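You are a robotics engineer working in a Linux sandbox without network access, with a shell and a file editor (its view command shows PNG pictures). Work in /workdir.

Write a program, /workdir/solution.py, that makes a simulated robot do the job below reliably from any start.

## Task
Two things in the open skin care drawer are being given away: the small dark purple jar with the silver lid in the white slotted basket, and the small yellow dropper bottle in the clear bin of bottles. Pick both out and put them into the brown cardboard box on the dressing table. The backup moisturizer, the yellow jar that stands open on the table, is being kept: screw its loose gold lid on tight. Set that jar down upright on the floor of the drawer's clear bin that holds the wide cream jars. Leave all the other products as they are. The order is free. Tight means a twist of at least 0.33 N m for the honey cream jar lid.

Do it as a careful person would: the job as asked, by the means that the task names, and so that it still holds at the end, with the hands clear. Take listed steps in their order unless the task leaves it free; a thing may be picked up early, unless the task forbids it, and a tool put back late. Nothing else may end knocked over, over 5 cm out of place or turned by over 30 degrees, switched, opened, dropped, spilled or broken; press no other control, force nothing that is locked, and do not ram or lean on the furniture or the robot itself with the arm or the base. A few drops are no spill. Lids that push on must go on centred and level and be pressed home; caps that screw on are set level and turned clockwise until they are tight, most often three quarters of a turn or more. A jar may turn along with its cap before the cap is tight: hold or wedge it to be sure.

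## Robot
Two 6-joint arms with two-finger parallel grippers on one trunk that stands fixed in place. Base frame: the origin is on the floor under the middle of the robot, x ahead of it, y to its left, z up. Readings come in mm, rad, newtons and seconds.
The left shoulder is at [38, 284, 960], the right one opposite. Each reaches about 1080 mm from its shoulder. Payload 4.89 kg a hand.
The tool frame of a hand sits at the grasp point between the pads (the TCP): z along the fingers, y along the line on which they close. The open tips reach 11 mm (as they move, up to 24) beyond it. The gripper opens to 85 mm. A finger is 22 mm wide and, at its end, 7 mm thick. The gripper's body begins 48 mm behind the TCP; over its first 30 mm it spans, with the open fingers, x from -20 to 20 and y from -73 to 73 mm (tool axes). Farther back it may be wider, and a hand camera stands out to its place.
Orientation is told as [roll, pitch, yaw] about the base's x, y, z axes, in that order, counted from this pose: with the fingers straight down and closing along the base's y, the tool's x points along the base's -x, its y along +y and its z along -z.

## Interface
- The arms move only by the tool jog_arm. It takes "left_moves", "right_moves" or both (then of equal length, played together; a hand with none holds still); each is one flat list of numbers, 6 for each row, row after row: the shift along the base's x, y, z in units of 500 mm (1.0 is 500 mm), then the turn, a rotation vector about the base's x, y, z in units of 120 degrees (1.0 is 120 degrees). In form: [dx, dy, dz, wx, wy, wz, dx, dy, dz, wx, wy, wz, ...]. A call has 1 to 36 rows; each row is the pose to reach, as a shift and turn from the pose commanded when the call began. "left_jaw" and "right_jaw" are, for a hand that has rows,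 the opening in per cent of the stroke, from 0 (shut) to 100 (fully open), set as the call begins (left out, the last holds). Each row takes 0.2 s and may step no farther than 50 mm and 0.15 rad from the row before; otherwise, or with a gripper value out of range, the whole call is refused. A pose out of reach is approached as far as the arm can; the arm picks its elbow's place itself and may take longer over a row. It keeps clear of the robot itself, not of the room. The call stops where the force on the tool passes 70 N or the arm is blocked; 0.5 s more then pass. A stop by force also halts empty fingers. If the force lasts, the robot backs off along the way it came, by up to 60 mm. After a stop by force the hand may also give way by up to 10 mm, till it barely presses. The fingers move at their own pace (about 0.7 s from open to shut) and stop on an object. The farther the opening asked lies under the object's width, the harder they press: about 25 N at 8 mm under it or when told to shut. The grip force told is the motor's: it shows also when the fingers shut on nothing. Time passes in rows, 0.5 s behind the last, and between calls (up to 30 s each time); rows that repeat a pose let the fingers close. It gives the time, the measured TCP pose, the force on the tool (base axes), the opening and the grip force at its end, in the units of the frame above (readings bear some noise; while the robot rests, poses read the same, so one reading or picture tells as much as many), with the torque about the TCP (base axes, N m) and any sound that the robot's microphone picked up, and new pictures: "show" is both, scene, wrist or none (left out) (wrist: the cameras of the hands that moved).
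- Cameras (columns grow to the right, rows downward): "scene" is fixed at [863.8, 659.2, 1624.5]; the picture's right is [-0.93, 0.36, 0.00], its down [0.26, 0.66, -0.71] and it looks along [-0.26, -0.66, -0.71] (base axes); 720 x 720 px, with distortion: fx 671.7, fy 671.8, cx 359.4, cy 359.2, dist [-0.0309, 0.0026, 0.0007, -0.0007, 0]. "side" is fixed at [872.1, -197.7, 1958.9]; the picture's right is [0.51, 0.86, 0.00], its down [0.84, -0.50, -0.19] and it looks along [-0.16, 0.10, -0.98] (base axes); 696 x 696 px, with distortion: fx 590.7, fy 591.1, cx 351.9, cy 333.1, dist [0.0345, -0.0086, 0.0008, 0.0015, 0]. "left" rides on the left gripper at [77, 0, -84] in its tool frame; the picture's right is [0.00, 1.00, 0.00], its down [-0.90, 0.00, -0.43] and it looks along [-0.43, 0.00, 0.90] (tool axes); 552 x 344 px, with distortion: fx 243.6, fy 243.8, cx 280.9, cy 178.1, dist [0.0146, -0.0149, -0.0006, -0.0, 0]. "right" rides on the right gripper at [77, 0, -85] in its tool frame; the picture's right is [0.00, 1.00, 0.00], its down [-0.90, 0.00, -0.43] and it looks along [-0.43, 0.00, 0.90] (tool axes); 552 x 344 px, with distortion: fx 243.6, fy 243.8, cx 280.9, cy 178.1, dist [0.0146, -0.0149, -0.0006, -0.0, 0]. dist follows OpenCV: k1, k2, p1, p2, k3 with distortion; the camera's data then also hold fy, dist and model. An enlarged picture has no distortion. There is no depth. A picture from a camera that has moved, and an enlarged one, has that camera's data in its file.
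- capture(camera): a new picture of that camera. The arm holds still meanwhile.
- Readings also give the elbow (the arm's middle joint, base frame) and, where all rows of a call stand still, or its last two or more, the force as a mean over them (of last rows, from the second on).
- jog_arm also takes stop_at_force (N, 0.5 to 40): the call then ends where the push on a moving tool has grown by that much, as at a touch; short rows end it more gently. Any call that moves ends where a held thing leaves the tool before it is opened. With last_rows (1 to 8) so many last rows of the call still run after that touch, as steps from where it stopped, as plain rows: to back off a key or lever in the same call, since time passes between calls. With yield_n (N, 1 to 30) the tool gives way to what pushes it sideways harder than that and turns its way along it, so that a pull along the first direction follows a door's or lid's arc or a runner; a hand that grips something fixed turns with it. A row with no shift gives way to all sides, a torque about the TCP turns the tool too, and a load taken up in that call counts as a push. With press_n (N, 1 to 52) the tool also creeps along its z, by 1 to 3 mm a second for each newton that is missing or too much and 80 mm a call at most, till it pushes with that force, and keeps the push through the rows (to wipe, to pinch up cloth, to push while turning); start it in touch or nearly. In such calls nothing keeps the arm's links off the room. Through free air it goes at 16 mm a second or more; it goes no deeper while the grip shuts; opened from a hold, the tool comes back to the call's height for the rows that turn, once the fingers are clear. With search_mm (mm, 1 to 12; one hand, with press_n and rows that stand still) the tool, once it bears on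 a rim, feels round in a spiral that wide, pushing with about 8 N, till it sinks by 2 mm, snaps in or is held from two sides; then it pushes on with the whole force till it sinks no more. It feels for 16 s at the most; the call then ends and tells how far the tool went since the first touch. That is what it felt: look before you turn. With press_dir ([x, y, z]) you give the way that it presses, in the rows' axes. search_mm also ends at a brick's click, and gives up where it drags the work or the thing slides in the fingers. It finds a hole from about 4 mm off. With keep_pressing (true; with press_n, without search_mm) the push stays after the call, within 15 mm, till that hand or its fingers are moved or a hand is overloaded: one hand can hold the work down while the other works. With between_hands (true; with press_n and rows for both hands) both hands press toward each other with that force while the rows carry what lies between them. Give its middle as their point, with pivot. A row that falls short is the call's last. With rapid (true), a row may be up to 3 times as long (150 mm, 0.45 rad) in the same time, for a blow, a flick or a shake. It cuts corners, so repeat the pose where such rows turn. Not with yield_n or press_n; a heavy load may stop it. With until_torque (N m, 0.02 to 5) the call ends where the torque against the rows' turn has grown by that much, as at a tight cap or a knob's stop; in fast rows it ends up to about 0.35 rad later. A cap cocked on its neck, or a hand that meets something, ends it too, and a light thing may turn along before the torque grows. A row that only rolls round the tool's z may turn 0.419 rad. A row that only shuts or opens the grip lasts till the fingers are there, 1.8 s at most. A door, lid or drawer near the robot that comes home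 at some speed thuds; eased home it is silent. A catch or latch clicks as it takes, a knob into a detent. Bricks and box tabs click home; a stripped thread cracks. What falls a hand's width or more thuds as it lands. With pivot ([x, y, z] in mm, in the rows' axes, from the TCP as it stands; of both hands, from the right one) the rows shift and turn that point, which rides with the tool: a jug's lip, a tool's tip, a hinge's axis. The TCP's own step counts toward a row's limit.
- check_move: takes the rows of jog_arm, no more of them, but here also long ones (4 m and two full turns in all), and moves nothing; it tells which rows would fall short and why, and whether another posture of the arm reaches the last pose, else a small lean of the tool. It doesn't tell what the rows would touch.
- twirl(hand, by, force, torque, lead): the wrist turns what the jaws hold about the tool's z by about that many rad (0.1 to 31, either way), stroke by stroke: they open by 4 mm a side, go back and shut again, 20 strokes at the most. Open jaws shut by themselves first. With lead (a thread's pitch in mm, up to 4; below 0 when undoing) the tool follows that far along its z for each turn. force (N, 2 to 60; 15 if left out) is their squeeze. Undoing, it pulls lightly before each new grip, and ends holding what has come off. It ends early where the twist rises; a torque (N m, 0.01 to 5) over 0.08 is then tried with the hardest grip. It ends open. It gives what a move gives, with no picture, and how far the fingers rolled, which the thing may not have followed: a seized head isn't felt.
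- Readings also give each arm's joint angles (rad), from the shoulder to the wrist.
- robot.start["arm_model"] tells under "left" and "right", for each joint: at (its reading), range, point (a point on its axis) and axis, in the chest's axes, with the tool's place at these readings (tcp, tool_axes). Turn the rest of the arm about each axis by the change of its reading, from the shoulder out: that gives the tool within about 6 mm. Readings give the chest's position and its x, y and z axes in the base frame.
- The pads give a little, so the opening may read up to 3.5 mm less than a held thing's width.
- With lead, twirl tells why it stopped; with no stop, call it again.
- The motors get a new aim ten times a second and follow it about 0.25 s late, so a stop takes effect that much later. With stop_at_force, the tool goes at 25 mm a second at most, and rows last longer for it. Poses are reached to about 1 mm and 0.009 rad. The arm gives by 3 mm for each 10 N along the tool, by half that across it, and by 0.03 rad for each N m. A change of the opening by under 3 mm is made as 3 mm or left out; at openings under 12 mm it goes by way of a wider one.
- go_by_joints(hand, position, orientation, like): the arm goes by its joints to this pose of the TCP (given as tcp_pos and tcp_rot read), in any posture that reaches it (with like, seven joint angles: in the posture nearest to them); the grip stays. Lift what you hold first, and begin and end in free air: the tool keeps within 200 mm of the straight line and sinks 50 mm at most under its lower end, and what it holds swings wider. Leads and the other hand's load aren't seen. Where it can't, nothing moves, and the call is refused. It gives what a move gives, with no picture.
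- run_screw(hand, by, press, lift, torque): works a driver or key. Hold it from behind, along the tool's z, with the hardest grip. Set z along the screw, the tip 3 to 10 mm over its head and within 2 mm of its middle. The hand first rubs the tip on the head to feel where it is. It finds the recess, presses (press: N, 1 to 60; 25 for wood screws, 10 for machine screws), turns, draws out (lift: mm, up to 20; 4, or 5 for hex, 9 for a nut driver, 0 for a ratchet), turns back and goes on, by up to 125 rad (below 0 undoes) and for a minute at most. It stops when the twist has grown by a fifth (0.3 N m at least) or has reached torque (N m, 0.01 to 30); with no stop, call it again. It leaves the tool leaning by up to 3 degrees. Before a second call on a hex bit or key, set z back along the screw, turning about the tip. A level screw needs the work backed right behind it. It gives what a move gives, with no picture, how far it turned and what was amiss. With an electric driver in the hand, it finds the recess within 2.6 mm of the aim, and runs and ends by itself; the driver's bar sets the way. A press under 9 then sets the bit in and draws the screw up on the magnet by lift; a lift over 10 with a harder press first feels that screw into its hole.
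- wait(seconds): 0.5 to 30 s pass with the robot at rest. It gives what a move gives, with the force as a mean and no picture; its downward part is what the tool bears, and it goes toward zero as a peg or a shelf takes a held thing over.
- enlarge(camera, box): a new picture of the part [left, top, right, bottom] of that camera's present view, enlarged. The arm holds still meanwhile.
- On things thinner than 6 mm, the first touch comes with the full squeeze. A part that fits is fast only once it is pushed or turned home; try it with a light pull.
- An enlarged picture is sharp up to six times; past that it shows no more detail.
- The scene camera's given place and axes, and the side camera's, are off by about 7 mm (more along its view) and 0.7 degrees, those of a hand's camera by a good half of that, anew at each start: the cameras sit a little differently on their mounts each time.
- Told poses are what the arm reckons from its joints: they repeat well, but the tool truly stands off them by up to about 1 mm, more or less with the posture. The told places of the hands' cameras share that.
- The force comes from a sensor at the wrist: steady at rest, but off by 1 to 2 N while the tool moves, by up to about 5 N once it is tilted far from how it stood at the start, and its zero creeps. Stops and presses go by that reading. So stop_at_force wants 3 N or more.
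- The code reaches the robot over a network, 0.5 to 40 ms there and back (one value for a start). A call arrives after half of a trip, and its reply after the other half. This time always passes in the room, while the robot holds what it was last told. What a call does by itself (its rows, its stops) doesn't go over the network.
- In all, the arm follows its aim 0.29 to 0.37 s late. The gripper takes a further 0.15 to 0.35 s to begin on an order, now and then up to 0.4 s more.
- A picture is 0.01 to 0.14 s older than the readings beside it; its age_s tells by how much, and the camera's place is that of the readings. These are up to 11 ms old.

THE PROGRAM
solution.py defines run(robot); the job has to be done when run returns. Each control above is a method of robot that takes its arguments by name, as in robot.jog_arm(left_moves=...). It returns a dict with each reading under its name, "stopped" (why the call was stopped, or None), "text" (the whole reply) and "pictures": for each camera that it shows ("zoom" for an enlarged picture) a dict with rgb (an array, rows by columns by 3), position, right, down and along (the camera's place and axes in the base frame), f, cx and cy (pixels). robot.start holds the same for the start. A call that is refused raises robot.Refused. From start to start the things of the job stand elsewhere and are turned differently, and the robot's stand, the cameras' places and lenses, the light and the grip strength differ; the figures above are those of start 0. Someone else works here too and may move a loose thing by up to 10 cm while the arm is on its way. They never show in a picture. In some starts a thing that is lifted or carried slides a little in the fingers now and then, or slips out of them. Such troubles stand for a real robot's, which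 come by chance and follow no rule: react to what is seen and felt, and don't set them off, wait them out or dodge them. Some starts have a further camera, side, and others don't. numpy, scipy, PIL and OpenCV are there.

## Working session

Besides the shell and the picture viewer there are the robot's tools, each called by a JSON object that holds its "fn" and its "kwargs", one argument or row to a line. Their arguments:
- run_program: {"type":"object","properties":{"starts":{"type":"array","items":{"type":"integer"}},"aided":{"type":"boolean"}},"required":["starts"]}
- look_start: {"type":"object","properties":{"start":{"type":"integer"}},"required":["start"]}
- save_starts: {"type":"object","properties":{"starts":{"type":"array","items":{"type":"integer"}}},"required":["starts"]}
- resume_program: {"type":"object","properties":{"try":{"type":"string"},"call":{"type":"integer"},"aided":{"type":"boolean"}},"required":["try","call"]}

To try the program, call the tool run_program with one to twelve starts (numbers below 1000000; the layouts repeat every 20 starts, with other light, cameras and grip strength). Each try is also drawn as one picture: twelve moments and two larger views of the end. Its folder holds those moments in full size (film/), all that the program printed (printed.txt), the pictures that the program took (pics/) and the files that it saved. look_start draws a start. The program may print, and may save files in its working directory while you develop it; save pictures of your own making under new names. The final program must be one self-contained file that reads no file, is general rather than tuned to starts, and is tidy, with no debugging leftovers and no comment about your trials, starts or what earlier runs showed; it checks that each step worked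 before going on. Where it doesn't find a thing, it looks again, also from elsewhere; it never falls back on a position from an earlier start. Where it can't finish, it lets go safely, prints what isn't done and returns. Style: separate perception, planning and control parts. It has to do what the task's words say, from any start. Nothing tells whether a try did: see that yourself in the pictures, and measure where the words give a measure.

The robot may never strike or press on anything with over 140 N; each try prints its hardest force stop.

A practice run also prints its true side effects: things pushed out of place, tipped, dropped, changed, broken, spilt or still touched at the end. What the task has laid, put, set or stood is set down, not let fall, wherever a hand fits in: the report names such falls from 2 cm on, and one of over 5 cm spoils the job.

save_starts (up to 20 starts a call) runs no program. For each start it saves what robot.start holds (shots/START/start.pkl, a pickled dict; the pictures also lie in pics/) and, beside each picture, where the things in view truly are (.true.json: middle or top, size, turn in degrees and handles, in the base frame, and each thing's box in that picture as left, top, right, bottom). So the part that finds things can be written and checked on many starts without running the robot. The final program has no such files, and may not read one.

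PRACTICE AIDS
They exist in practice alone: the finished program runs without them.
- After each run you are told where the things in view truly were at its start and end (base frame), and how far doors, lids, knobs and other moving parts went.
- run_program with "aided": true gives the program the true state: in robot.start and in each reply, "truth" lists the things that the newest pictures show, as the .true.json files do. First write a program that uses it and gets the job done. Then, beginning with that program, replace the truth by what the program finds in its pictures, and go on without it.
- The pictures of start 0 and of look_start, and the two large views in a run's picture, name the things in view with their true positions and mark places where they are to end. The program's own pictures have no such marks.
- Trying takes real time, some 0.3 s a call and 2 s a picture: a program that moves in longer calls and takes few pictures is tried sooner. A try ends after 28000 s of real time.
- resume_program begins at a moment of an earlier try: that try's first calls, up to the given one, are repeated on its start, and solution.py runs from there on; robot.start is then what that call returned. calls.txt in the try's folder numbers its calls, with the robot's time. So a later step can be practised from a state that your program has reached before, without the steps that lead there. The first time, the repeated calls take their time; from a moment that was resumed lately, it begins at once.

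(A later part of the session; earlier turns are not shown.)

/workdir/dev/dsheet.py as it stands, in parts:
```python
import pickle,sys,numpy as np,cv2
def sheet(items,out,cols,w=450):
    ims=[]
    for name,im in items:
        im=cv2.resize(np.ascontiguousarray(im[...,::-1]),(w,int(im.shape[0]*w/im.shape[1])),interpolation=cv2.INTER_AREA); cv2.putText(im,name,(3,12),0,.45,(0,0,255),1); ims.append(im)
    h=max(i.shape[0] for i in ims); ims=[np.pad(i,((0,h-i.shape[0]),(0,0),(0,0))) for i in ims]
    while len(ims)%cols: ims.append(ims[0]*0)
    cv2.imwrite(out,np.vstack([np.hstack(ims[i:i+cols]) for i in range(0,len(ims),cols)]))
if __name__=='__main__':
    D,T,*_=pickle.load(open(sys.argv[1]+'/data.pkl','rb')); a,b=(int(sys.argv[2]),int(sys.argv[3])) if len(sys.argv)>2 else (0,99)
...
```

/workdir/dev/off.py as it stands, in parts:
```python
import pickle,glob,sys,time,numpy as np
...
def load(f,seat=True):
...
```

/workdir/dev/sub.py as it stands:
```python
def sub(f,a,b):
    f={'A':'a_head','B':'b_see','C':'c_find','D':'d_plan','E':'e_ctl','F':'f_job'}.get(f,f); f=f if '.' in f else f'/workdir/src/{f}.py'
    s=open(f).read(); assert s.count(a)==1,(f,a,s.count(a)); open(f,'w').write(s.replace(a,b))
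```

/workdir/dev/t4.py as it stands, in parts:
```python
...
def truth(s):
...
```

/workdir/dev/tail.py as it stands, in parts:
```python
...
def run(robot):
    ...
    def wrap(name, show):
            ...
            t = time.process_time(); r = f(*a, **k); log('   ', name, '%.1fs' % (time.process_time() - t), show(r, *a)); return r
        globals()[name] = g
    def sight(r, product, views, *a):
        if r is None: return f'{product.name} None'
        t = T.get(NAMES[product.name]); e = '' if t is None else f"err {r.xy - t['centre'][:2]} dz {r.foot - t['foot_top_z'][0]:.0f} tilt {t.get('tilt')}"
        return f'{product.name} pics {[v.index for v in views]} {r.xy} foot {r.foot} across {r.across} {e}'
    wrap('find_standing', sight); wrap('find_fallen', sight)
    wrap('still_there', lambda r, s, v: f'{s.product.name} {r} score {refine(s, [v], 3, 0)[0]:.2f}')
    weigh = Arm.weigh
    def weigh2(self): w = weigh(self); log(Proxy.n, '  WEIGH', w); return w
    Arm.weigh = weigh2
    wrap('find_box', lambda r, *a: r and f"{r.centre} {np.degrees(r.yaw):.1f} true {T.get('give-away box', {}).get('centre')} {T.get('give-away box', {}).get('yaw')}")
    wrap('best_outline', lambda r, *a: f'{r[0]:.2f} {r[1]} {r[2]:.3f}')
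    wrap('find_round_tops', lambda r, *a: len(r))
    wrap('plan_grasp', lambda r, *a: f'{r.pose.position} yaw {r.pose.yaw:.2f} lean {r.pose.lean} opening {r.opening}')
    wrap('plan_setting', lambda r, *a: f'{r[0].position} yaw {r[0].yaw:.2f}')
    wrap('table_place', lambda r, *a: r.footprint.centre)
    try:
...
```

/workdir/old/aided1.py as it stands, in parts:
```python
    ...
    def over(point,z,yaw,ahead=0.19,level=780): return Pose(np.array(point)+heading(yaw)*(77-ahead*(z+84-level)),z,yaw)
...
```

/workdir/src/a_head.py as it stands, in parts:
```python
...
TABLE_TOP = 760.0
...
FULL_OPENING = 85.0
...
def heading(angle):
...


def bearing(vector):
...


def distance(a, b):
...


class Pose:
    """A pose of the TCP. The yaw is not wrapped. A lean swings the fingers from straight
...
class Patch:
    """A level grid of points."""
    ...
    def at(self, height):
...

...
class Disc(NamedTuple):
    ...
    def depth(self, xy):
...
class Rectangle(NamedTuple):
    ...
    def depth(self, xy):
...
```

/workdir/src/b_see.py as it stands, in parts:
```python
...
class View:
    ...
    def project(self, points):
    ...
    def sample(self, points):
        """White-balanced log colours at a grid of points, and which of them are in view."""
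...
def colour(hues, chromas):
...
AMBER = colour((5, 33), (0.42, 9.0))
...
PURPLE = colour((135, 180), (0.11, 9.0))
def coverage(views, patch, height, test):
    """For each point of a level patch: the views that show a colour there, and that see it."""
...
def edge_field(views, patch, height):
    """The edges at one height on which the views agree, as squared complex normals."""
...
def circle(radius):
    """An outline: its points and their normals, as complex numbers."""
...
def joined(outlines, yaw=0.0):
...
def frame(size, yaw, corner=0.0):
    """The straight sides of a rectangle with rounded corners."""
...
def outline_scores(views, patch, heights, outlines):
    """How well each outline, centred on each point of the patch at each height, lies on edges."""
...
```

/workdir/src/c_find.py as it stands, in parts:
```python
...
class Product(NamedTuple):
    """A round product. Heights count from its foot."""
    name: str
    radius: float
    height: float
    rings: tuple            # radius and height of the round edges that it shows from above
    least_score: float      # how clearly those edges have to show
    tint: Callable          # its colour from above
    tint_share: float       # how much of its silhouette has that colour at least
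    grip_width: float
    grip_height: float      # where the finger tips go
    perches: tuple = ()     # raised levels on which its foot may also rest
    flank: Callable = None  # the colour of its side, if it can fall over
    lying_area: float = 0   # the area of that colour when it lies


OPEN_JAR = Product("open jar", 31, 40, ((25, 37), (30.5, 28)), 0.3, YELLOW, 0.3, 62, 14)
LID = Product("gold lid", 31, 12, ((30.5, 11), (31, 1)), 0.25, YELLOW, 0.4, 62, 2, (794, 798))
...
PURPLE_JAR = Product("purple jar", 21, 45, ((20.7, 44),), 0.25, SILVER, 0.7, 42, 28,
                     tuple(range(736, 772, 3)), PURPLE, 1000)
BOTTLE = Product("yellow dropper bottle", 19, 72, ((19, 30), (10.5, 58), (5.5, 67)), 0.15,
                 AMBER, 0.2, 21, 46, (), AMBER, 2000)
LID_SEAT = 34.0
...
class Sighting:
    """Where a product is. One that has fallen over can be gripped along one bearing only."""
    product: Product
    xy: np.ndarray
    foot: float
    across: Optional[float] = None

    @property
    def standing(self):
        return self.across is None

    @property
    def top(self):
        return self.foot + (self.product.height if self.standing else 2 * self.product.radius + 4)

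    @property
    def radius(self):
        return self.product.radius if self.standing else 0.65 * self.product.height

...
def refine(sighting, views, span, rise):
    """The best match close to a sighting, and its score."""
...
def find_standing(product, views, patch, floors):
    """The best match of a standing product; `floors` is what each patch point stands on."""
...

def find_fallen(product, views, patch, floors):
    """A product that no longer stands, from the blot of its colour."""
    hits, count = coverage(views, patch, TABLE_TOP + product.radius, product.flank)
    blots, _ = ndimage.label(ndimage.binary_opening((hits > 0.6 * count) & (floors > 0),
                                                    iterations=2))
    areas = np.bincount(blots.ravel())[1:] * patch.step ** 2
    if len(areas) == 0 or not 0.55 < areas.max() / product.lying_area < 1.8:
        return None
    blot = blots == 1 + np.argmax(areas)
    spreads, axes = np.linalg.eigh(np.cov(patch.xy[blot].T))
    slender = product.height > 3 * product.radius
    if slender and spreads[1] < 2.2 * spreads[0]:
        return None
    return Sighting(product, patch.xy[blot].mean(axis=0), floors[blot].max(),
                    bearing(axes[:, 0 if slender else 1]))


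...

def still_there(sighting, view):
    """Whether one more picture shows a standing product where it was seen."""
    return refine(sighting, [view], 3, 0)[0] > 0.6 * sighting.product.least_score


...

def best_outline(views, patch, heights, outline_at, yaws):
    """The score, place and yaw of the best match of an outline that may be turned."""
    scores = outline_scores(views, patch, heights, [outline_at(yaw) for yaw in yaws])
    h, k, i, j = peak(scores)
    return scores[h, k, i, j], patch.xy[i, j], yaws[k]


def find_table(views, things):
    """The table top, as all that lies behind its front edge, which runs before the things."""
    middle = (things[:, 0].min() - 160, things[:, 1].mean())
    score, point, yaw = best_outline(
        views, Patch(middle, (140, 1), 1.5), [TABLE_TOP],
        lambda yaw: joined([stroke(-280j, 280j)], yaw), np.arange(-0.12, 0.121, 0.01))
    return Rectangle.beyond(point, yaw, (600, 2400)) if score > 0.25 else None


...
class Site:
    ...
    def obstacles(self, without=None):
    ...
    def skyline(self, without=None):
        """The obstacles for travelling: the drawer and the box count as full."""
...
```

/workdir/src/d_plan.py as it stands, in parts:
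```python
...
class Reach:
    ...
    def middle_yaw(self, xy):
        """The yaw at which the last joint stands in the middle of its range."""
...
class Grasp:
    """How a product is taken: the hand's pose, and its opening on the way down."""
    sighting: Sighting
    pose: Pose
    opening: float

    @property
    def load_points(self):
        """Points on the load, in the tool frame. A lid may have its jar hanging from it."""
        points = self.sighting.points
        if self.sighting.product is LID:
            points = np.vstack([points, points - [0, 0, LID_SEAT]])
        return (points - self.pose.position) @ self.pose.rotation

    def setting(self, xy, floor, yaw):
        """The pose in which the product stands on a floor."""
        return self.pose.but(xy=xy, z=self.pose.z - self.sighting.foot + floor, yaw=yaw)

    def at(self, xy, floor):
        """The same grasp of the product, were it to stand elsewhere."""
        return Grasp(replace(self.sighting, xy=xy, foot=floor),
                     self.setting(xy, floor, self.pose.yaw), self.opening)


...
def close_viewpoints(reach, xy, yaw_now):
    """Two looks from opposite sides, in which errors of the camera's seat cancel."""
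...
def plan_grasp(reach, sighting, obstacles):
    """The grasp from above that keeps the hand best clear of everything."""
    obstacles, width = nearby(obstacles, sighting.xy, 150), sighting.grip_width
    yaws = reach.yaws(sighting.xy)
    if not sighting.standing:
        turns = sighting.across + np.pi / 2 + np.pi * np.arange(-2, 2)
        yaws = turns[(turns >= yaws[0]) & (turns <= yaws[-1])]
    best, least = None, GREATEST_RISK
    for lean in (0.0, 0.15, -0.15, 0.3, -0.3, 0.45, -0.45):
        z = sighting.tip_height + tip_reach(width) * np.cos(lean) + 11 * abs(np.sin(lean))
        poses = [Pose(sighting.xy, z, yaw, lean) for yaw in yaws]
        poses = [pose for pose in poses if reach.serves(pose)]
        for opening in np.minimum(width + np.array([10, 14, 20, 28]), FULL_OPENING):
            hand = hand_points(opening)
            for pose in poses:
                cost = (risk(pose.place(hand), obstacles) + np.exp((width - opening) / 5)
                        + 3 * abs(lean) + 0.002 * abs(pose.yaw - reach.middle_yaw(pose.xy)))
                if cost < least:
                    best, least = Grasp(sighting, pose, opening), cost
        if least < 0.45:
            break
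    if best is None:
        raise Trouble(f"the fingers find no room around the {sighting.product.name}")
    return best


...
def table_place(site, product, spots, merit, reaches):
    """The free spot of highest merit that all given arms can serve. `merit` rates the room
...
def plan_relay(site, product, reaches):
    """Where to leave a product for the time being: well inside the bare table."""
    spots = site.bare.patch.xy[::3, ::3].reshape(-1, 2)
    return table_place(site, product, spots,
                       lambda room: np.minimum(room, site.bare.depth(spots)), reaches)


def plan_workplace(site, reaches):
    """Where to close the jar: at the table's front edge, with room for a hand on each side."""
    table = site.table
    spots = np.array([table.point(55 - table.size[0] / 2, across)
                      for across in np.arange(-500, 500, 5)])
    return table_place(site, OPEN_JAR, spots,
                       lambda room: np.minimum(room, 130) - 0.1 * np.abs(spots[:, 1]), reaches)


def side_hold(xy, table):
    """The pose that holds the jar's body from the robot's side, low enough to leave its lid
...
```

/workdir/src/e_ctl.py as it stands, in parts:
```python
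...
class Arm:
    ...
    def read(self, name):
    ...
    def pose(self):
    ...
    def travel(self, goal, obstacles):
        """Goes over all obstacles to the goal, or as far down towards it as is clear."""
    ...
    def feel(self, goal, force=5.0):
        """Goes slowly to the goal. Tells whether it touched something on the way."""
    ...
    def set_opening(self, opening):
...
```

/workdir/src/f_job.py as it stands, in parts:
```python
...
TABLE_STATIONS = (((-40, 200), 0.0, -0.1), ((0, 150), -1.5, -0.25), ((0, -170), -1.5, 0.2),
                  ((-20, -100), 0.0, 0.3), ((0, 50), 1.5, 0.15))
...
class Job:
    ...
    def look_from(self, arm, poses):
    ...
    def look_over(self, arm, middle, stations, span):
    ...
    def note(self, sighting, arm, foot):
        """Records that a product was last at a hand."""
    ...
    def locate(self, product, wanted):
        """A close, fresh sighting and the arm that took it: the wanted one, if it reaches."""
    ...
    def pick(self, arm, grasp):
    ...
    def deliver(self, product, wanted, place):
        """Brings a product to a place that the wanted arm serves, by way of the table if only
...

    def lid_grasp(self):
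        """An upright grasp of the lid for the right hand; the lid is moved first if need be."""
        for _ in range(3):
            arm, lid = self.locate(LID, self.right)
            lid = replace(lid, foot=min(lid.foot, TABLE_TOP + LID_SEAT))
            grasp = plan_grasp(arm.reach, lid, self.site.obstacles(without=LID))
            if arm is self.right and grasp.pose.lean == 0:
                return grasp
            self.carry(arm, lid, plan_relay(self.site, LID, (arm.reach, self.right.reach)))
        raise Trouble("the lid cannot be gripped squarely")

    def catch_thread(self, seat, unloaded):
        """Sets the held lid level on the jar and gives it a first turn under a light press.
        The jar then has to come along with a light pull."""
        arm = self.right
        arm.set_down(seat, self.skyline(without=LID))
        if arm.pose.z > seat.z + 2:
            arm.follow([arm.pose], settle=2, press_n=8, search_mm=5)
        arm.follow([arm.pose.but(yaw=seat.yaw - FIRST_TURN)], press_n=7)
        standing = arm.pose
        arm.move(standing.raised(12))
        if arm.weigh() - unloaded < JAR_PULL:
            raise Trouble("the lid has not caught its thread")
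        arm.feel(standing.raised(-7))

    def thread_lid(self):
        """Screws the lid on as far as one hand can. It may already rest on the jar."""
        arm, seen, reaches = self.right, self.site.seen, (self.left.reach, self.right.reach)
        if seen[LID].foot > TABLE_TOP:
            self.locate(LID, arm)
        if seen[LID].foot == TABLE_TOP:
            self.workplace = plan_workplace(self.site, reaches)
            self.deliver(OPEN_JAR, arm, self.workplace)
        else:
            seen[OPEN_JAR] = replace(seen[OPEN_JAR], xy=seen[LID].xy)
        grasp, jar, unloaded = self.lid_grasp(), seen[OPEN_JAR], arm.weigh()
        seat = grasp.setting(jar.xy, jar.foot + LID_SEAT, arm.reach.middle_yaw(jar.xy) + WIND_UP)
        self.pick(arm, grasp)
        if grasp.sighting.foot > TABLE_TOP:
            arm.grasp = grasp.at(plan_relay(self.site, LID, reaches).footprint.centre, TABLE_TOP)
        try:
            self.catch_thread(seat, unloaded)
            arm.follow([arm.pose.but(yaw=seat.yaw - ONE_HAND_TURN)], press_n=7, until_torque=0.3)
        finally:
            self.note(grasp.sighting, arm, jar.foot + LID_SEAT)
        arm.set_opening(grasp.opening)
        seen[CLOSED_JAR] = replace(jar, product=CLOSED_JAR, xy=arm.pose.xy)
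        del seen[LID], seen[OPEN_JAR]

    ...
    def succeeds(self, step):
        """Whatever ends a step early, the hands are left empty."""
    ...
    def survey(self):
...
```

```bash
cd /workdir && cat > dev/t24.py <<'EOF'
exec(open('/workdir/dev/off.py').read())
it=[]
V,T,e=load('runs/032_start144')
for i in (19,20,21,26,27,28,29,30,31,32,33):
    v=V[i]; print(i,v.tag[:30],[(k[-3:],t['centre'],t.get('tilt'),t.get('yaw')) for k,t in v.truth.items() if k in (J,L)])
def crop(v,p,r=70):
    c=v.project(np.array(p,float)).astype(int); x,y=np.clip(c[0],r,552-r),np.clip(c[1],r,344-r); return v.rgb[y-r:y+r,x-r:x+r]
for i in (17,18,29,30):
    if L in V[i].truth: it.append((' %d'%i,crop(V[i],V[i].truth[L]['centre'])))
V,T,e=load('runs/032_start142')
for i in (55,56,57,58,59,63,64,65):
    v=V[i]; t=v.truth.get(Y); print(i,v.tag[:30],t and (t['centre'],t.get('tilt'),t.get('yaw')))
    if t and i in (57,58,59,65): it.append((' %d'%i,crop(v,t['centre'])))
sheet(it,'dev/a.png',4,320)
EOF
python dev/t24.py; sed -E 's/ miss [0-9.]+//; s/ T \[[^]]*\]//' runs/032_start142/log.txt | awk '/^184 /{f=1} f' | grep -v "best_outline\| PIC " | cut -c1-175 | head -32
```

```text
19 pick/pick/thread_lid/persist [('jar', [727.0, 46.0, 780.0], 0, 102.0), ('lid', [830.0, -80.0, 766.0], 0, -90.0)]
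20 locate/thread_lid/persist [('jar', [727.0, 46.0, 780.0], 0, 102.0), ('lid', [752.0, -59.0, 766.0], 180, -6.0)]
21 locate/thread_lid/persist [('jar', [727.0, 46.0, 780.0], 0, 102.0), ('lid', [752.0, -59.0, 766.0], 180, -6.0)]
26 pick/pick/carry/deliver [('jar', [727.0, 46.0, 780.0], 0, 102.0), ('lid', [752.0, -59.0, 766.0], 180, -6.0)]
27 locate/deliver/thread_lid [('jar', [727.0, 80.0, 780.0], 0, 105.0)]
28 locate/deliver/thread_lid [('jar', [727.0, 80.0, 780.0], 0, 105.0), ('lid', [752.0, -59.0, 766.0], 180, -6.0)]
29 locate/lid_grasp/thread_lid [('jar', [727.0, 80.0, 780.0], 0, 105.0), ('lid', [752.0, -59.0, 766.0], 180, -6.0)]
30 locate/lid_grasp/thread_lid [('jar', [727.0, 80.0, 780.0], 0, 105.0), ('lid', [752.0, -59.0, 766.0], 180, -6.0)]
31 pick/pick/thread_lid/persist [('jar', [727.0, 80.0, 780.0], 0, 105.0), ('lid', [752.0, -59.0, 766.0], 180, -6.0)]
32 locate/thread_lid/persist []
33 locate/thread_lid/persist []
55 locate/deliver/give_away ([800.0, -133.0, 777.0], 95, -174.0)
56 locate/deliver/give_away ([800.0, -133.0, 777.0], 95, -174.0)
57 locate/deliver/give_away ([800.0, -133.0, 777.0], 95, -174.0)
58 locate/deliver/give_away ([800.0, -133.0, 777.0], 95, -174.0)
59 pick/pick/carry/deliver ([800.0, -133.0, 777.0], 95, -174.0)
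63 locate/deliver/give_away ([800.0, -133.0, 777.0], 95, -174.0)
64 locate/deliver/give_away ([800.0, -133.0, 777.0], 95, -174.0)
65 pick/pick/carry/deliver ([800.0, -133.0, 777.0], 95, -174.0)
184 493.6 right 17 {} [765.7 -99.5 872.6] [ 0.26 -0.   -0.  ] w 50.0 g 0.1 F [-0.7  0.4 -0.7]
    still_there 0.0s yellow dropper bottle True score 0.44
186 496.1 right 2 {'stop_at_force': 6.0} [764.9 -99.8 830.4] [ 0.26 -0.   -0.  ] w 50.0 g 0.0 F [-0.3  0.2 -0.1]
187 498.3 right 1 {'right_jaw': 14.12} [764.7 -99.8 830.2] [ 0.26  0.01 -0.  ] w 21.1 g 26.8 F [-0.1  0.7  0.2]
189 501.4 right 1 {'right_jaw': 57.65} [ 757.9 -178.7  850.2] [-0.02 -0.    0.  ] w 49.6 g 0.1 F [ 0.3  0.1 -0.4]
189 501.4 right 26 {} [ 757.9 -178.7  850.2] [-0.02 -0.    0.  ] w 49.6 g 0.1 F [ 0.3  0.1 -0.4]
TROUBLE the yellow dropper bottle slipped out of the fingers 
190 505.8 right 18 {} [ 715.5 -536.8 1075.8] [-1.5  -0.25  0.  ] w 49.6 g 0.0 F [ 0.8  1.1 -0.6]
192 510.3 right 19 {} [ 618.1 -499.8 1063.2] [-0.   0.2  0. ] w 49.6 g 0.0 F [ 0.3 -0.4 -0.3]
194 514.9 right 19 {} [ 715.3 -461.5 1075.7] [ 1.5  -0.25 -0.  ] w 49.6 g 0.1 F [-1.8 -0.8 -1.4]
    find_box 0.2s [ 712.74 -499.51] 107.7 true [712.0, -501.0, 805.0] 108.0
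196 518.7 right 15 {} [ 751.2 -134.9  935.8] [ 1.72 -0.    0.  ] w 49.6 g 0.0 F [ 0.  -1.  -0.6]
198 525.3 right 29 {} [ 764.1 -222.8  935.9] [-1.42 -0.    0.  ] w 49.6 g 0.0 F [-0.4  1.2 -1.1]
    find_fallen 0.0s yellow dropper bottle None
    find_standing 0.1s yellow dropper bottle pics [55, 56] [ 797.9 -128.7] foot 760.0 across None err [-2.1  4.3] dz 4 tilt 95
200 527.4 right 6 {} [ 807.6 -173.1  936.3] [-1.36  0.   -0.  ] w 49.6 g 0.1 F [ 0.  -0.2 -1.1]
202 533.9 right 29 {} [788.9 -84.  935.6] [ 1.78 -0.    0.  ] w 49.6 g 0.0 F [-0.1 -0.1 -0.6]
    find_fallen 0.0s yellow dropper bottle None
    find_standing 0.1s yellow dropper bottle pics [57, 58] [ 802.4 -129.2] foot 760.0 across None err [2.4 3.8] dz 4 tilt 95
    plan_grasp 0.0s [ 802.4  -129.2   829.93] yaw 0.20 lean 0.0 opening 49.0
    plan_setting 0.5s [ 728.74 -549.51  833.93] yaw -1.32
204 538.7 right 17 {} [ 802.2 -129.9  873.5] [ 0.2 -0.   0. ] w 49.6 g 0.1 F [-0.5  0.3 -0.9]
    still_there 0.0s yellow dropper bottle True score 0.12
206 541.2 right 2 {'stop_at_force': 6.0} [ 802.5 -129.3  829.7] [ 0.2  -0.   -0.01] w 49.6 g 0.1 F [-0.2 -0.4 -0.9]
207 542.7 right 1 {'right_jaw': 14.12} [ 802.5 -129.3  829.7] [ 0.2  -0.   -0.01] w 11.6 g 0.1 F [-0.1 -0.4 -0.8]
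208 544.2 right 1 {'right_jaw': 58.35} [ 802.4 -129.3  829.7] [ 0.2  -0.   -0.01] w 49.6 g 0.0 F [-0.3 -0.4 -1. ]
TROUBLE the fingers closed to 12 mm, not 21 
209 549.1 right 21 {} [ 715.4 -536.9 1075.9] [-1.5  -0.25  0.  ] w 49.6 g 0.1 F [-0.3  1.1 -1.2]
211 553.9 right 20 {} [ 618.  -499.3 1062.7] [ 0.   0.2 -0. ] w 49.6 g 0.1 F [ 0.6  0.3 -0.5]
213 558.4 right 19 {} [ 715.1 -461.5 1075.9] [ 1.5  -0.25  0.  ] w 49.6 g 0.0 F [-1.2 -0.8 -1. ]
    find_box 0.2s [ 712.73 -499.51] 107.7 true [712.0, -501.0, 805.0] 108.0
215 562.8 right 17 {} [793.6 -85.6 936.2] [ 1.77 -0.   -0.  ] w 49.6 g 0.0 F [-0.4  0.1 -0.2]
```

View /workdir/dev/a.png

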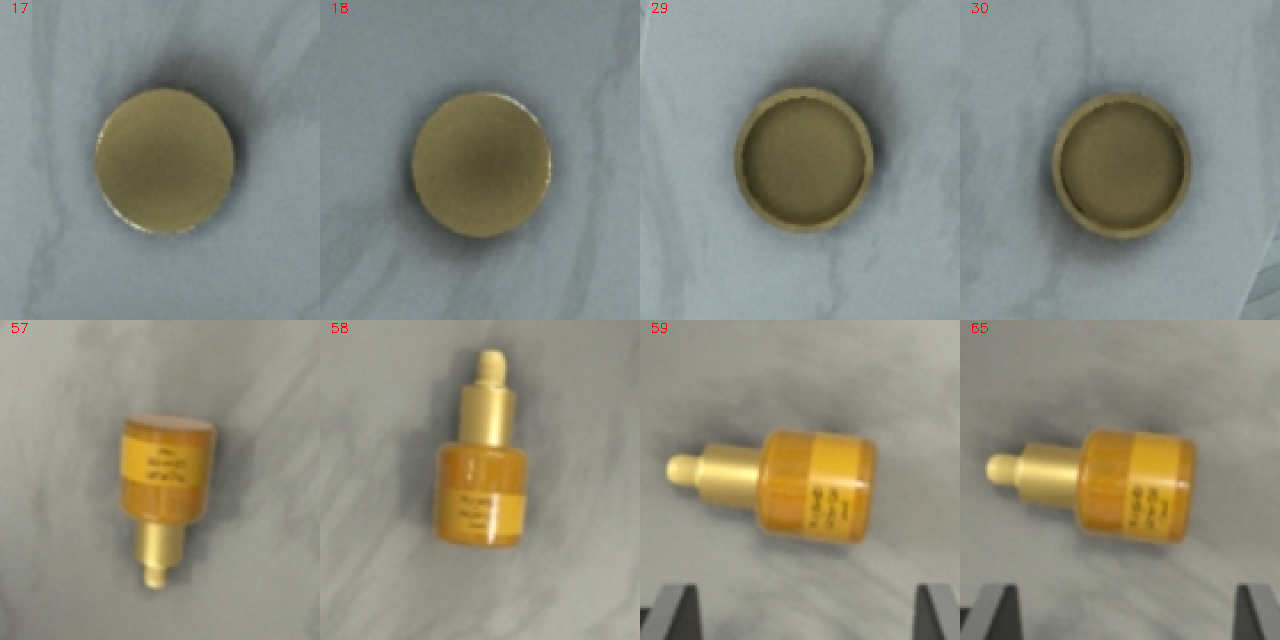

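```bash
cd /workdir && cat > dev/t25.py <<'EOF'
exec(open('/workdir/dev/off.py').read())
S=[]
for f in sorted(glob.glob('runs/*')):
    try: D=pickle.load(open(f+'/data.pkl','rb'))[0]
    except Exception: continue
    bad={(k,tuple(t['centre']),t['tilt'],t.get('yaw')) for d in D for k,t in d['truth'].items() if k in (J,L,P,Y) and t.get('tilt',0)>20}
    if bad: print(f,bad)
V,T,e=load('runs/032_start142')
print(V[57].truth[Y])
for pics in ((55,56),(57,58),(50,51),(52,53,54)):
    views=[V[i] for i in pics]; patch=Patch((800,-133),130,1.5)
    hits,count=coverage(views,patch,779,AMBER)
    b=ndimage.binary_opening(hits>0.6*count,iterations=2)
    if b.sum()>3: print(pics,b.sum()*2.25,np.linalg.eigvalsh(np.cov(patch.xy[b].T)))
EOF
python dev/t25.py
```

```text
runs/027_start107 {('glow oil bottle', (788.0, -186.0, 777.0), 95, 175.0), ('glow oil bottle', (758.0, -531.0, 781.0), 95, 4.0)}
runs/032_start142 {('glow oil bottle', (800.0, -133.0, 777.0), 95, -174.0)}
runs/032_start144 {('honey cream jar lid', (753.0, -59.0, 766.0), 180, -4.0), ('honey cream jar lid', (752.0, -59.0, 766.0), 180, -6.0)}
{'name': 'glow oil bottle', 'centre': [800.0, -133.0, 777.0], 'size': [38.0, 38.0, 47.0], 'yaw': -174.0, 'tilt': 95, 'foot_top_z': [756.0, 798.0]}
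(55, 56) 1372.5 [ 99.13 149.29]
(57, 58) 1314.0 [ 89.62 172.75]
(50, 51) 837.0 [ 70.59 115.38]
(52, 53, 54) 2414.25 [118.51 373.95]
```

```bash
cd /workdir && cat > dev/t26.py <<'EOF'
exec(open('/workdir/dev/off.py').read())
import os
st=glob.glob('shots/*/start.pkl')
if st:
    s=pickle.load(open(st[0],'rb')); print(s['arm_model']['right']['range'])
rows=[]
for f in sorted(glob.glob('runs/03[12]*')):
    V,T,e=load(f)
    for a,b in zip(V,V[1:]):
        if a.tag.startswith('locate/lid_grasp') and a.tag==b.tag and L in b.truth and abs(a.index-b.index)==1:
            t=b.truth[L]; xy=np.array(t['centre'][:2])
            if distance((a.tcp+b.tcp)[:2]/2,xy)>25: continue
            sc,s=refine(Sighting(LID,xy,t['foot_top_z'][0]),[a,b],5,0)
            r=outline_scores([a,b],Patch(s.xy,1,0.5),[s.foot+12],[circle(r) for r in (20,22,24,25,26,27,28,29,31)])[0].max(axis=(1,2))
            print(f[5:],t['tilt'],'%.2f'%sc,r)
print(T[P],[v.truth['retinol cream jar lid'] for v in V if 'retinol cream jar lid' in v.truth][0],T[J])
EOF
python dev/t26.py
```

```text
[[-2.96706, 2.96706], [-1.65806, 1.95477], [0.0, 0.0], [0.03491, 2.86234], [-1.15192, 4.76475], [-2.96706, 2.96706], [-3.05433, 3.05433]]
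031_start121 0 0.66 [0.2  0.17 0.17 0.18 0.19 0.27 0.38 0.54 0.64]
031_start122 0 0.63 [0.08 0.05 0.07 0.1  0.09 0.11 0.27 0.44 0.7 ]
031_start123 0 0.66 [0.14 0.08 0.12 0.11 0.12 0.19 0.32 0.49 0.73]
031_start124 0 0.68 [0.22 0.11 0.12 0.16 0.15 0.17 0.28 0.48 0.76]
031_start125 0 0.66 [0.15 0.12 0.1  0.12 0.14 0.25 0.39 0.56 0.67]
031_start126 0 0.67 [0.1  0.1  0.12 0.09 0.06 0.13 0.3  0.58 0.6 ]
031_start127 0 0.61 [0.21 0.12 0.1  0.12 0.12 0.17 0.29 0.46 0.68]
031_start128 0 0.62 [0.13 0.1  0.08 0.07 0.09 0.16 0.29 0.43 0.68]
031_start129 0 0.64 [0.08 0.06 0.09 0.08 0.08 0.18 0.27 0.48 0.68]
031_start130 0 0.60 [0.18 0.11 0.14 0.13 0.11 0.08 0.15 0.35 0.82]
031_start131 0 0.59 [0.13 0.06 0.07 0.1  0.09 0.12 0.26 0.42 0.83]
031_start132 0 0.55 [0.15 0.09 0.1  0.11 0.09 0.09 0.16 0.35 0.76]
032_start133 0 0.59 [0.17 0.08 0.09 0.12 0.11 0.18 0.28 0.43 0.72]
032_start134 0 0.56 [0.15 0.05 0.05 0.09 0.09 0.12 0.22 0.38 0.66]
032_start135 0 0.72 [0.14 0.12 0.11 0.12 0.15 0.22 0.33 0.5  0.69]
032_start136 0 0.63 [0.21 0.1  0.13 0.16 0.14 0.13 0.29 0.42 0.78]
032_start137 0 0.67 [0.18 0.1  0.12 0.14 0.16 0.21 0.29 0.46 0.82]
032_start138 0 0.61 [0.14 0.13 0.11 0.13 0.13 0.14 0.22 0.41 0.78]
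032_start139 0 0.59 [0.15 0.08 0.08 0.08 0.09 0.18 0.31 0.47 0.65]
032_start140 0 0.67 [0.17 0.05 0.06 0.1  0.09 0.12 0.26 0.43 0.74]
032_start141 0 0.62 [0.25 0.14 0.12 0.15 0.14 0.14 0.24 0.45 0.73]
032_start142 0 0.65 [0.18 0.08 0.1  0.12 0.14 0.25 0.32 0.48 0.81]
032_start142 0 0.65 [0.25 0.12 0.09 0.11 0.12 0.18 0.32 0.55 0.74]
032_start143 0 0.68 [0.11 0.09 0.09 0.08 0.08 0.14 0.33 0.58 0.66]
032_start144 0 0.56 [0.15 0.07 0.1  0.13 0.14 0.24 0.31 0.44 0.66]
032_start144 180 0.54 [0.39 0.55 0.41 0.46 0.48 0.64 0.6  0.61 0.59]
032_start144 180 0.55 [0.4  0.54 0.42 0.4  0.49 0.66 0.62 0.57 0.61]
{'name': 'retinol cream jar', 'centre': [707.0, 229.0, 779.0], 'size': [41.0, 40.0, 42.0], 'yaw': 0.0, 'tilt': 0, 'foot_top_z': [758.0, 800.0]} {'name': 'retinol cream jar lid', 'centre': [707.0, 229.0, 794.0], 'size': [42.0, 42.0, 19.0], 'yaw': 0.0, 'tilt': 0, 'foot_top_z': [784.0, 803.0]} {'name': 'honey cream jar', 'centre': [854.0, 68.0, 780.0], 'size': [62.0, 61.0, 40.0], 'yaw': 100.0, 'tilt': 0, 'foot_top_z': [760.0, 799.0]}
```

```bash
cd /workdir && cp -r src src_v031 && python - <<'EOF'
exec(open('dev/sub.py').read())
sub('C','''    flank: Callable = None  # the colour of its side, if it can fall over
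    lying_area: float = 0   # the area of that colour when it lies
''','''    flank: Callable = None  # the colour of its side, if it can fall over
    sections: tuple = ()    # middle, length and width of its parts when it lies
''')
sub('C','''tuple(range(736, 772, 3)), PURPLE, 1000)''','''tuple(range(736, 772, 3)), PURPLE, ((-9, 26, 41), (13, 19, 42)))''')
sub('C','''AMBER, 0.2, 21, 46, (), AMBER, 2000)''','''AMBER, 0.2, 21, 46, (), AMBER, ((0, 40, 38), (30, 20, 21), (46, 12, 11)))''')
sub('C','''    """Where a product is. One that has fallen over can be gripped along one bearing only."""
    product: Product
    xy: np.ndarray
    foot: float
    across: Optional[float] = None

    @property
    def standing(self):
        return self.across is None
''','''    """Where a product is, and how it has come to rest."""
    product: Product
    xy: np.ndarray
    foot: float
    axis: Optional[float] = None    # the bearing of its top, if it lies on its side
    upturned: bool = False

    @property
    def standing(self):
        return self.axis is None
''')
s=open('src/c_find.py').read()
i,j=s.index('def find_fallen('),s.index('def still_there(')
s=s[:i]+'''def side_outline(product, yaw):
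    """The outline of a product that lies with its top towards a bearing."""
    parts = [(middle, *frame(size, 0.0, corner=2)) for middle, *size in product.sections]
    return joined([(points + middle, normals) for middle, points, normals in parts], yaw)


def find_fallen(product, views, patch, floors):
    """A product on its side, by its outline around the largest blot of its colour."""
    hits, count = coverage(views, patch, TABLE_TOP + product.radius, product.flank)
    blots, found = ndimage.label(ndimage.binary_opening((hits > 0.6 * count) & (floors > 0),
                                                        iterations=2))
    if not found:
        return None
    blot = blots == 1 + np.argmax(np.bincount(blots.ravel())[1:])
    floor = floors[blot].max()
    feet = [floor] + [level for level in product.perches if level > floor]
    foot, score, xy, axis = max(
        ((foot, *best_outline(views, Patch(patch.xy[blot].mean(axis=0), 24, 1.0),
                              [foot + product.radius], partial(side_outline, product),
                              np.arange(0, 2 * np.pi, 0.08))) for foot in feet[::3]),
        key=lambda match: match[1])
    return Sighting(product, xy, foot, axis) if score > 0.35 else None


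def shows_hollow(lid, views):
    """Whether a lid shows the inner edges of its wall, as it does when it is upside down."""
    scores = outline_scores(views, Patch(lid.xy, 1, 0.5), [lid.top],
                            [circle(radius) for radius in (22, 24, 26)])
    return scores.max(axis=(2, 3)).mean() > 0.3


def find_product(product, views, patch, floors):
    fallen = find_fallen(product, views, patch, floors) if product.flank else None
    found = fallen or find_standing(product, views, patch, floors)
    if found and product is LID:
        return replace(found, upturned=shows_hollow(found, views))
    return found


'''+s[j:]
i,j=s.index('def best_outline('),s.index('def find_table(')
bo=s[i:j]; s=s[:i]+s[j:]
open('src/c_find.py','w').write(s)
b=open('src/b_see.py').read(); open('src/b_see.py','w').write(b+'\n\n'+bo.rstrip()+'\n')
sub('D','turns = sighting.across + np.pi / 2 + np.pi * np.arange(-2, 2)','turns = sighting.axis + np.pi * np.arange(-3, 2)')
sub('D','''    opening: float

    @property
    def load_points(self):
        """Points on the load, in the tool frame. A lid may have its jar hanging from it."""
        points = self.sighting.points
        if self.sighting.product is LID:
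            points = np.vstack([points, points - [0, 0, LID_SEAT]])
        return (points - self.pose.position) @ self.pose.rotation
''','''    opening: float
    hanging: float = 0.0    # how far something else may hang down from the product

    @property
    def load_points(self):
        points = self.sighting.points - self.pose.position
        return np.vstack([points, points - [0, 0, self.hanging]]) @ self.pose.rotation
''')
sub('D','''def plan_workplace(site, reaches):
    """Where to close the jar: at the table's front edge, with room for a hand on each side."""''','''def plan_workplace(site, product, reaches):
    """A spot at the table's front edge, with room for a hand on each side."""''')
sub('D','return table_place(site, OPEN_JAR, spots,','return table_place(site, product, spots,')
d=open('src/d_plan.py').read()
open('src/d_plan.py','w').write(d+'''

def plan_overturn(reach, lid):
    """A flat grasp of a lid with the camera on top. Going from there to the side hold turns
    the lid over."""
    yaw = reach.middle_yaw(lid.xy) - 2.7
    return Grasp(lid, Pose(lid.xy + 9 * heading(yaw), TABLE_TOP + 19, yaw, lean=-1.15),
                 FULL_OPENING)
''')
sub('F','self.workplace = plan_workplace(self.site, reaches)','self.workplace = plan_workplace(self.site, OPEN_JAR, reaches)')
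sub('F','''        standing = arm.pose
''','''        standing, arm.grasp = arm.pose, replace(arm.grasp, hanging=LID_SEAT)
''')
sub('F','''    def lid_grasp(self):
        """An upright grasp of the lid for the right hand; the lid is moved first if need be."""
        for _ in range(3):
            arm, lid = self.locate(LID, self.right)
''','''    def turn_over(self, product):
        """Turns a lid over at the table's edge, where the hand can be held nearly level."""
        arm = self.right
        lid = self.deliver(product, arm, plan_workplace(self.site, product, [arm.reach]))
        self.pick(arm, plan_overturn(arm.reach, lid))
        hold = side_hold(lid.xy, self.site.table)
        arm.travel(hold, self.skyline(without=product))
        arm.feel(hold)
        arm.set_opening(FULL_OPENING)

    def lid_grasp(self):
        """An upright grasp of the lid for the right hand; the lid is moved first if need be."""
        for _ in range(4):
            arm, lid = self.locate(LID, self.right)
            if lid.upturned:
                self.turn_over(LID)
                continue
''')
sub('dev/tail.py','across {r.across}','axis {r.axis}')
sub('dev/tail.py',"    weigh = Arm.weigh\n","    wrap('shows_hollow', lambda r, *a: r)\n    weigh = Arm.weigh\n")
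EOF
cat > dev/exp.py <<'EOF'


def dev_run(robot):
    job = Job(robot); job.survey(); arm = job.right; site = job.site
    def looks(p):
        near = site.seen[p].xy
        job.look_from(arm, close_viewpoints(arm.reach, near, arm.pose.yaw))
    job.turn_over(LID)
    print('lid', job.locate(LID, arm)[1].upturned)
    g = job.lid_grasp()
    print('lid', g.sighting.upturned)
    for p in (PURPLE_JAR, BOTTLE):
        s = job.deliver(p, arm, plan_relay(site, p, (job.left.reach, arm.reach)))
        spot = plan_workplace(site, p, [arm.reach]).footprint.centre
        g = plan_grasp(arm.reach, s, site.obstacles(without=p))
        job.pick(arm, g)
        hold = side_hold(spot, site.table)
        arm.travel(hold, job.skyline(without=p)); arm.feel(hold, force=4); arm.set_opening(FULL_OPENING)
        job.note(s, arm, TABLE_TOP)
        looks(p)
        job.look_over(arm, site.bare.patch.centre, TABLE_STATIONS, 340)
        print(p.name, job.succeeds(partial(job.give_away, p)))
EOF
dev/build.sh dev/tail.py dev/exp.py; cat > dev/t27.py <<'EOF'
exec(open('/workdir/dev/off.py').read())
_bo=best_outline; last=[]
def best_outline(*a):
    r=_bo(*a); last.append(r); return r
for f in sorted(sum((glob.glob(a) for a in sys.argv[1:]),[])):
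    V,T,e=load(f); out=[]
    for a,b in zip(V,V[1:]):
        if not(a.tag.startswith(('locate','looks')) and a.tag==b.tag and a.side==b.side and abs(a.tcp[2]-936)<5 and distance(a.tcp,b.tcp)<100): continue
        for name,p in ((Y,BOTTLE),(P,PURPLE_JAR)):
            t=b.truth.get(name) or a.truth.get(name); mid=(a.tcp+b.tcp)[:2]/2
            if not t or distance(mid,t['centre'][:2])>70: continue
            patch=Patch(mid,130,1.5); fl=733. if mid[1]>110 and t['centre'][1]>120 else 760.
            floors=np.full(patch.shape,fl)*(Disc(t['centre'][:2],45).depth(patch.xy)>0); last.clear()
            r=find_fallen(p,[a,b],patch,floors); sc=max([x[0] for x in last],default=0)
            out.append('%s%s:%.2f'%(name[0],'*' if t['tilt']>45 else '',sc)+('' if not r else ' (%s %.0f/%.0f)'%(r.xy-t['centre'][:2],np.degrees(r.axis),t['yaw'])))
    print(f[5:],*out)
EOF
python dev/t27.py runs/027_start107 'runs/032_start14[0-4]' 'runs/031_start12[1-5]'
```

```text
1599 solution.py
027_start107 r:0.00 r:0.00 g:0.30 g:0.26 g*:0.39 ([0.61 5.57] 266/175) g*:0.43 ([-1.55  2.69] 270/175) g*:0.44 ([-1.22  5.51] 270/175) g*:0.51 ([-0.91 -5.85] 96/4)
031_start121 r:0.00 r:0.00 g:0.30 g:0.29 g:0.30
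031_start122 r:0.00 r:0.00 g:0.30 g:0.28 g:0.28
031_start123 r:0.00 r:0.00 g:0.32 g:0.31 g:0.29 g:0.29 g:0.30
031_start124 r:0.00 r:0.00 r:0.00 g:0.32 g:0.28
031_start125 r:0.00 r:0.00 r:0.00 g:0.30 g:0.28 g:0.26
032_start140 r:0.00 r:0.00 r:0.00 g:0.30 g:0.33 g:0.31 g:0.30 g:0.30 r:0.00
032_start141 r:0.00 r:0.00 r:0.00 g:0.31 g:0.28 g:0.28
032_start142 r:0.00 r:0.00 g:0.31 g:0.29 g:0.28 g*:0.44 ([-0.48  4.57] 275/-174) g*:0.42 ([-0.29  4.73] 275/-174) g*:0.41 ([-0.    5.59] 275/-174) g*:0.41 ([-0.14  5.92] 275/-174) g*:0.41 ([0.02 5.55] 275/-174) g*:0.41 ([-0.11  5.64] 275/-174)
032_start143 r:0.00 r:0.00 g:0.30 g:0.31 g:0.29
032_start144 r:0.00 r:0.00 g:0.31 g:0.25
```

```bash
cd /workdir && cat > dev/t28.py <<'EOF'
exec(open('/workdir/dev/off.py').read())
it=[]
V,T,e=load('runs/032_start142')
views=[V[57],V[58]]; patch=Patch((800,-140),50,0.5)
for v in views:
    l,_=v.sample(patch.at(777)); it.append(('',np.clip(np.exp(l)-8,0,255).astype(np.uint8)))
E=edge_field(views,Patch((800,-140),50,1.0),777); it.append(('',np.dstack([np.clip(np.abs(E)*300,0,255)]*3).astype(np.uint8)))
sheet(it,'dev/a.png',3,400)
EOF
python dev/t28.py
```

```text
(no output)
```

View /workdir/dev/a.png

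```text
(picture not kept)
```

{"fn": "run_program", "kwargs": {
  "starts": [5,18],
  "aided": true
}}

```text
start 5: the program ran to its end; ended at 593 s after 236 calls; force stops 0; side effects: none; picture: runs/033_start5/film.png
truly, at the start (base frame, mm): retinol cream jar middle [657.0, 229.0, 779.0], turned 0.0 degrees; give-away box middle [767.0, -434.0, 805.0], turned -73.0 degrees; glow oil bottle middle [717.0, 388.0, 757.0], turned -90.0 degrees; honey cream jar middle [670.0, 71.0, 780.0], turned 45.0 degrees; cream bin top [518.0, 385.0, 734.0], turned -90.0 degrees; rose lotion bottle cap middle [569.0, 296.0, 807.0], turned -90.0 degrees; neck cream jar lid middle [477.0, 310.0, 790.0], turned -90.0 degrees; renewing serum bottle dropper middle [622.0, 297.0, 786.0], turned -90.0 degrees; vitamin serum bottle cap middle [621.0, 333.0, 802.0], turned -90.0 degrees; essence bottle cap middle [665.0, 301.0, 809.0], turned -90.0 degrees; lip scrub jar lid middle [592.0, 247.0, 775.0], turned 111.0 degrees; honey cream jar lid middle [780.0, -80.0, 766.0], turned -90.0 degrees; neck cream jar middle [477.0, 310.0, 764.0], turned -90.0 degrees; retinol cream jar lid middle [657.0, 229.0, 794.0], turned 0.0 degrees; rose lotion bottle middle [569.0, 296.0, 768.0], turned -90.0 degrees; peptide serum bottle dropper middle [668.0, 345.0, 783.0], turned -90.0 degrees
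truly, at the end (base frame, mm): retinol cream jar middle [759.0, -407.0, 785.0], turned -10.0 degrees; give-away box middle [767.0, -434.0, 805.0], turned -73.0 degrees; glow oil bottle middle [782.0, -481.0, 781.0], turned -165.0 degrees; honey cream jar middle [670.0, 71.0, 780.0], turned 45.0 degrees; cream bin top [518.0, 385.0, 734.0], turned -90.0 degrees; retinol cream jar lid middle [759.0, -407.0, 799.0], turned -10.0 degrees; glow oil bottle dropper middle [777.0, -465.0, 779.0], turned -165.0 degrees; lip balm stick cap middle [960.0, -390.0, 816.0], turned -70.0 degrees; lip balm stick cap middle [940.0, -340.0, 816.0], turned -90.0 degrees; lip balm stick middle [960.0, -390.0, 792.0], turned -70.0 degrees; lip balm stick middle [940.0, -340.0, 792.0], turned -90.0 degrees; cooling gel jar lid middle [1017.0, -393.0, 798.0], turned -22.0 degrees; square bin middle [990.0, -530.0, 787.0], turned -87.0 degrees; expired clay mask jar lid middle [940.0, -260.0, 798.0], turned -90.0 degrees; cooling gel jar middle [1017.0, -393.0, 780.0], turned -22.0 degrees; expired clay mask jar middle [940.0, -260.0, 781.0], turned -90.0 degrees
lid True
lid False
@ 132 pic 45 Trouble: the purple jar slipped out of the fingers.
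purple jar True
@ 211 pic 73 Trouble: the yellow dropper bottle slipped out of the fingers.
yellow dropper bottle True

start 18: the program ran to its end; ended at 640 s after 256 calls; force stops 0; side effects: none; picture: runs/033_start18/film.png
truly, at the start (base frame, mm): retinol cream jar middle [707.0, 129.0, 779.0], turned 0.0 degrees; give-away box middle [778.0, -446.0, 805.0], turned -40.0 degrees; glow oil bottle middle [767.0, 288.0, 757.0], turned -90.0 degrees; honey cream jar middle [712.0, 8.0, 780.0], turned -87.0 degrees; cream bin top [568.0, 285.0, 734.0], turned -90.0 degrees; neck cream jar lid middle [527.0, 210.0, 790.0], turned -90.0 degrees; rose lotion bottle cap middle [619.0, 196.0, 807.0], turned -90.0 degrees; vitamin serum bottle cap middle [671.0, 233.0, 802.0], turned -90.0 degrees; renewing serum bottle dropper middle [672.0, 197.0, 786.0], turned -90.0 degrees; neck cream jar middle [527.0, 210.0, 764.0], turned -90.0 degrees; cream spatula middle [600.0, 306.0, 780.0], turned -62.0 degrees; essence bottle cap middle [715.0, 201.0, 809.0], turned -90.0 degrees; plumping cream jar lid middle [600.0, 306.0, 771.0], turned -90.0 degrees; rose lotion bottle middle [619.0, 196.0, 768.0], turned -90.0 degrees; lip scrub jar lid middle [642.0, 147.0, 775.0], turned 111.0 degrees; day lotion bottle cap middle [731.0, 292.0, 813.0], turned -90.0 degrees
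truly, at the end (base frame, mm): retinol cream jar middle [747.0, -681.0, 781.0], turned 100.0 degrees; give-away box middle [797.0, -386.0, 805.0], turned -40.0 degrees; glow oil bottle middle [793.0, -385.0, 781.0], turned -99.0 degrees; honey cream jar middle [711.0, 13.0, 780.0], turned -90.0 degrees; cream bin top [568.0, 285.0, 734.0], turned -90.0 degrees; glow oil bottle dropper middle [776.0, -382.0, 779.0], turned -99.0 degrees; lip balm stick cap middle [990.0, -440.0, 816.0], turned -90.0 degrees; lip balm stick middle [990.0, -440.0, 792.0], turned -90.0 degrees; expired clay mask jar lid middle [990.0, -360.0, 798.0], turned -90.0 degrees; lip balm stick cap middle [1010.0, -490.0, 816.0], turned -70.0 degrees; expired clay mask jar middle [990.0, -360.0, 781.0], turned -90.0 degrees; lip balm stick middle [1010.0, -490.0, 792.0], turned -70.0 degrees; aloe cream jar lid middle [1010.0, -270.0, 803.0], turned -15.0 degrees; retinol cream jar lid middle [733.0, -684.0, 781.0], turned 100.0 degrees; face lotion bottle cap middle [1084.0, -354.0, 882.0], turned -42.0 degrees; lip salve pot lid middle [1055.0, -420.0, 777.0], turned -60.0 degrees
lid True
lid False
@ 126 pic 45 Trouble: the purple jar is no longer where it was.
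@ 138 pic 51 Trouble: the purple jar is no longer where it was.
@ 150 pic 57 Trouble: the purple jar is no longer where it was.
@ 162 pic 63 Trouble: the purple jar is no longer where it was.
@ 174 pic 69 Trouble: the purple jar is no longer where it was.
@ 186 pic 75 Trouble: the purple jar is no longer where it was.
@ 186 pic 75 Trouble: the purple jar did not get to its place.
purple jar False
@ 198 pic 78 Trouble: the yellow dropper bottle slipped out of the fingers.
yellow dropper bottle True
```

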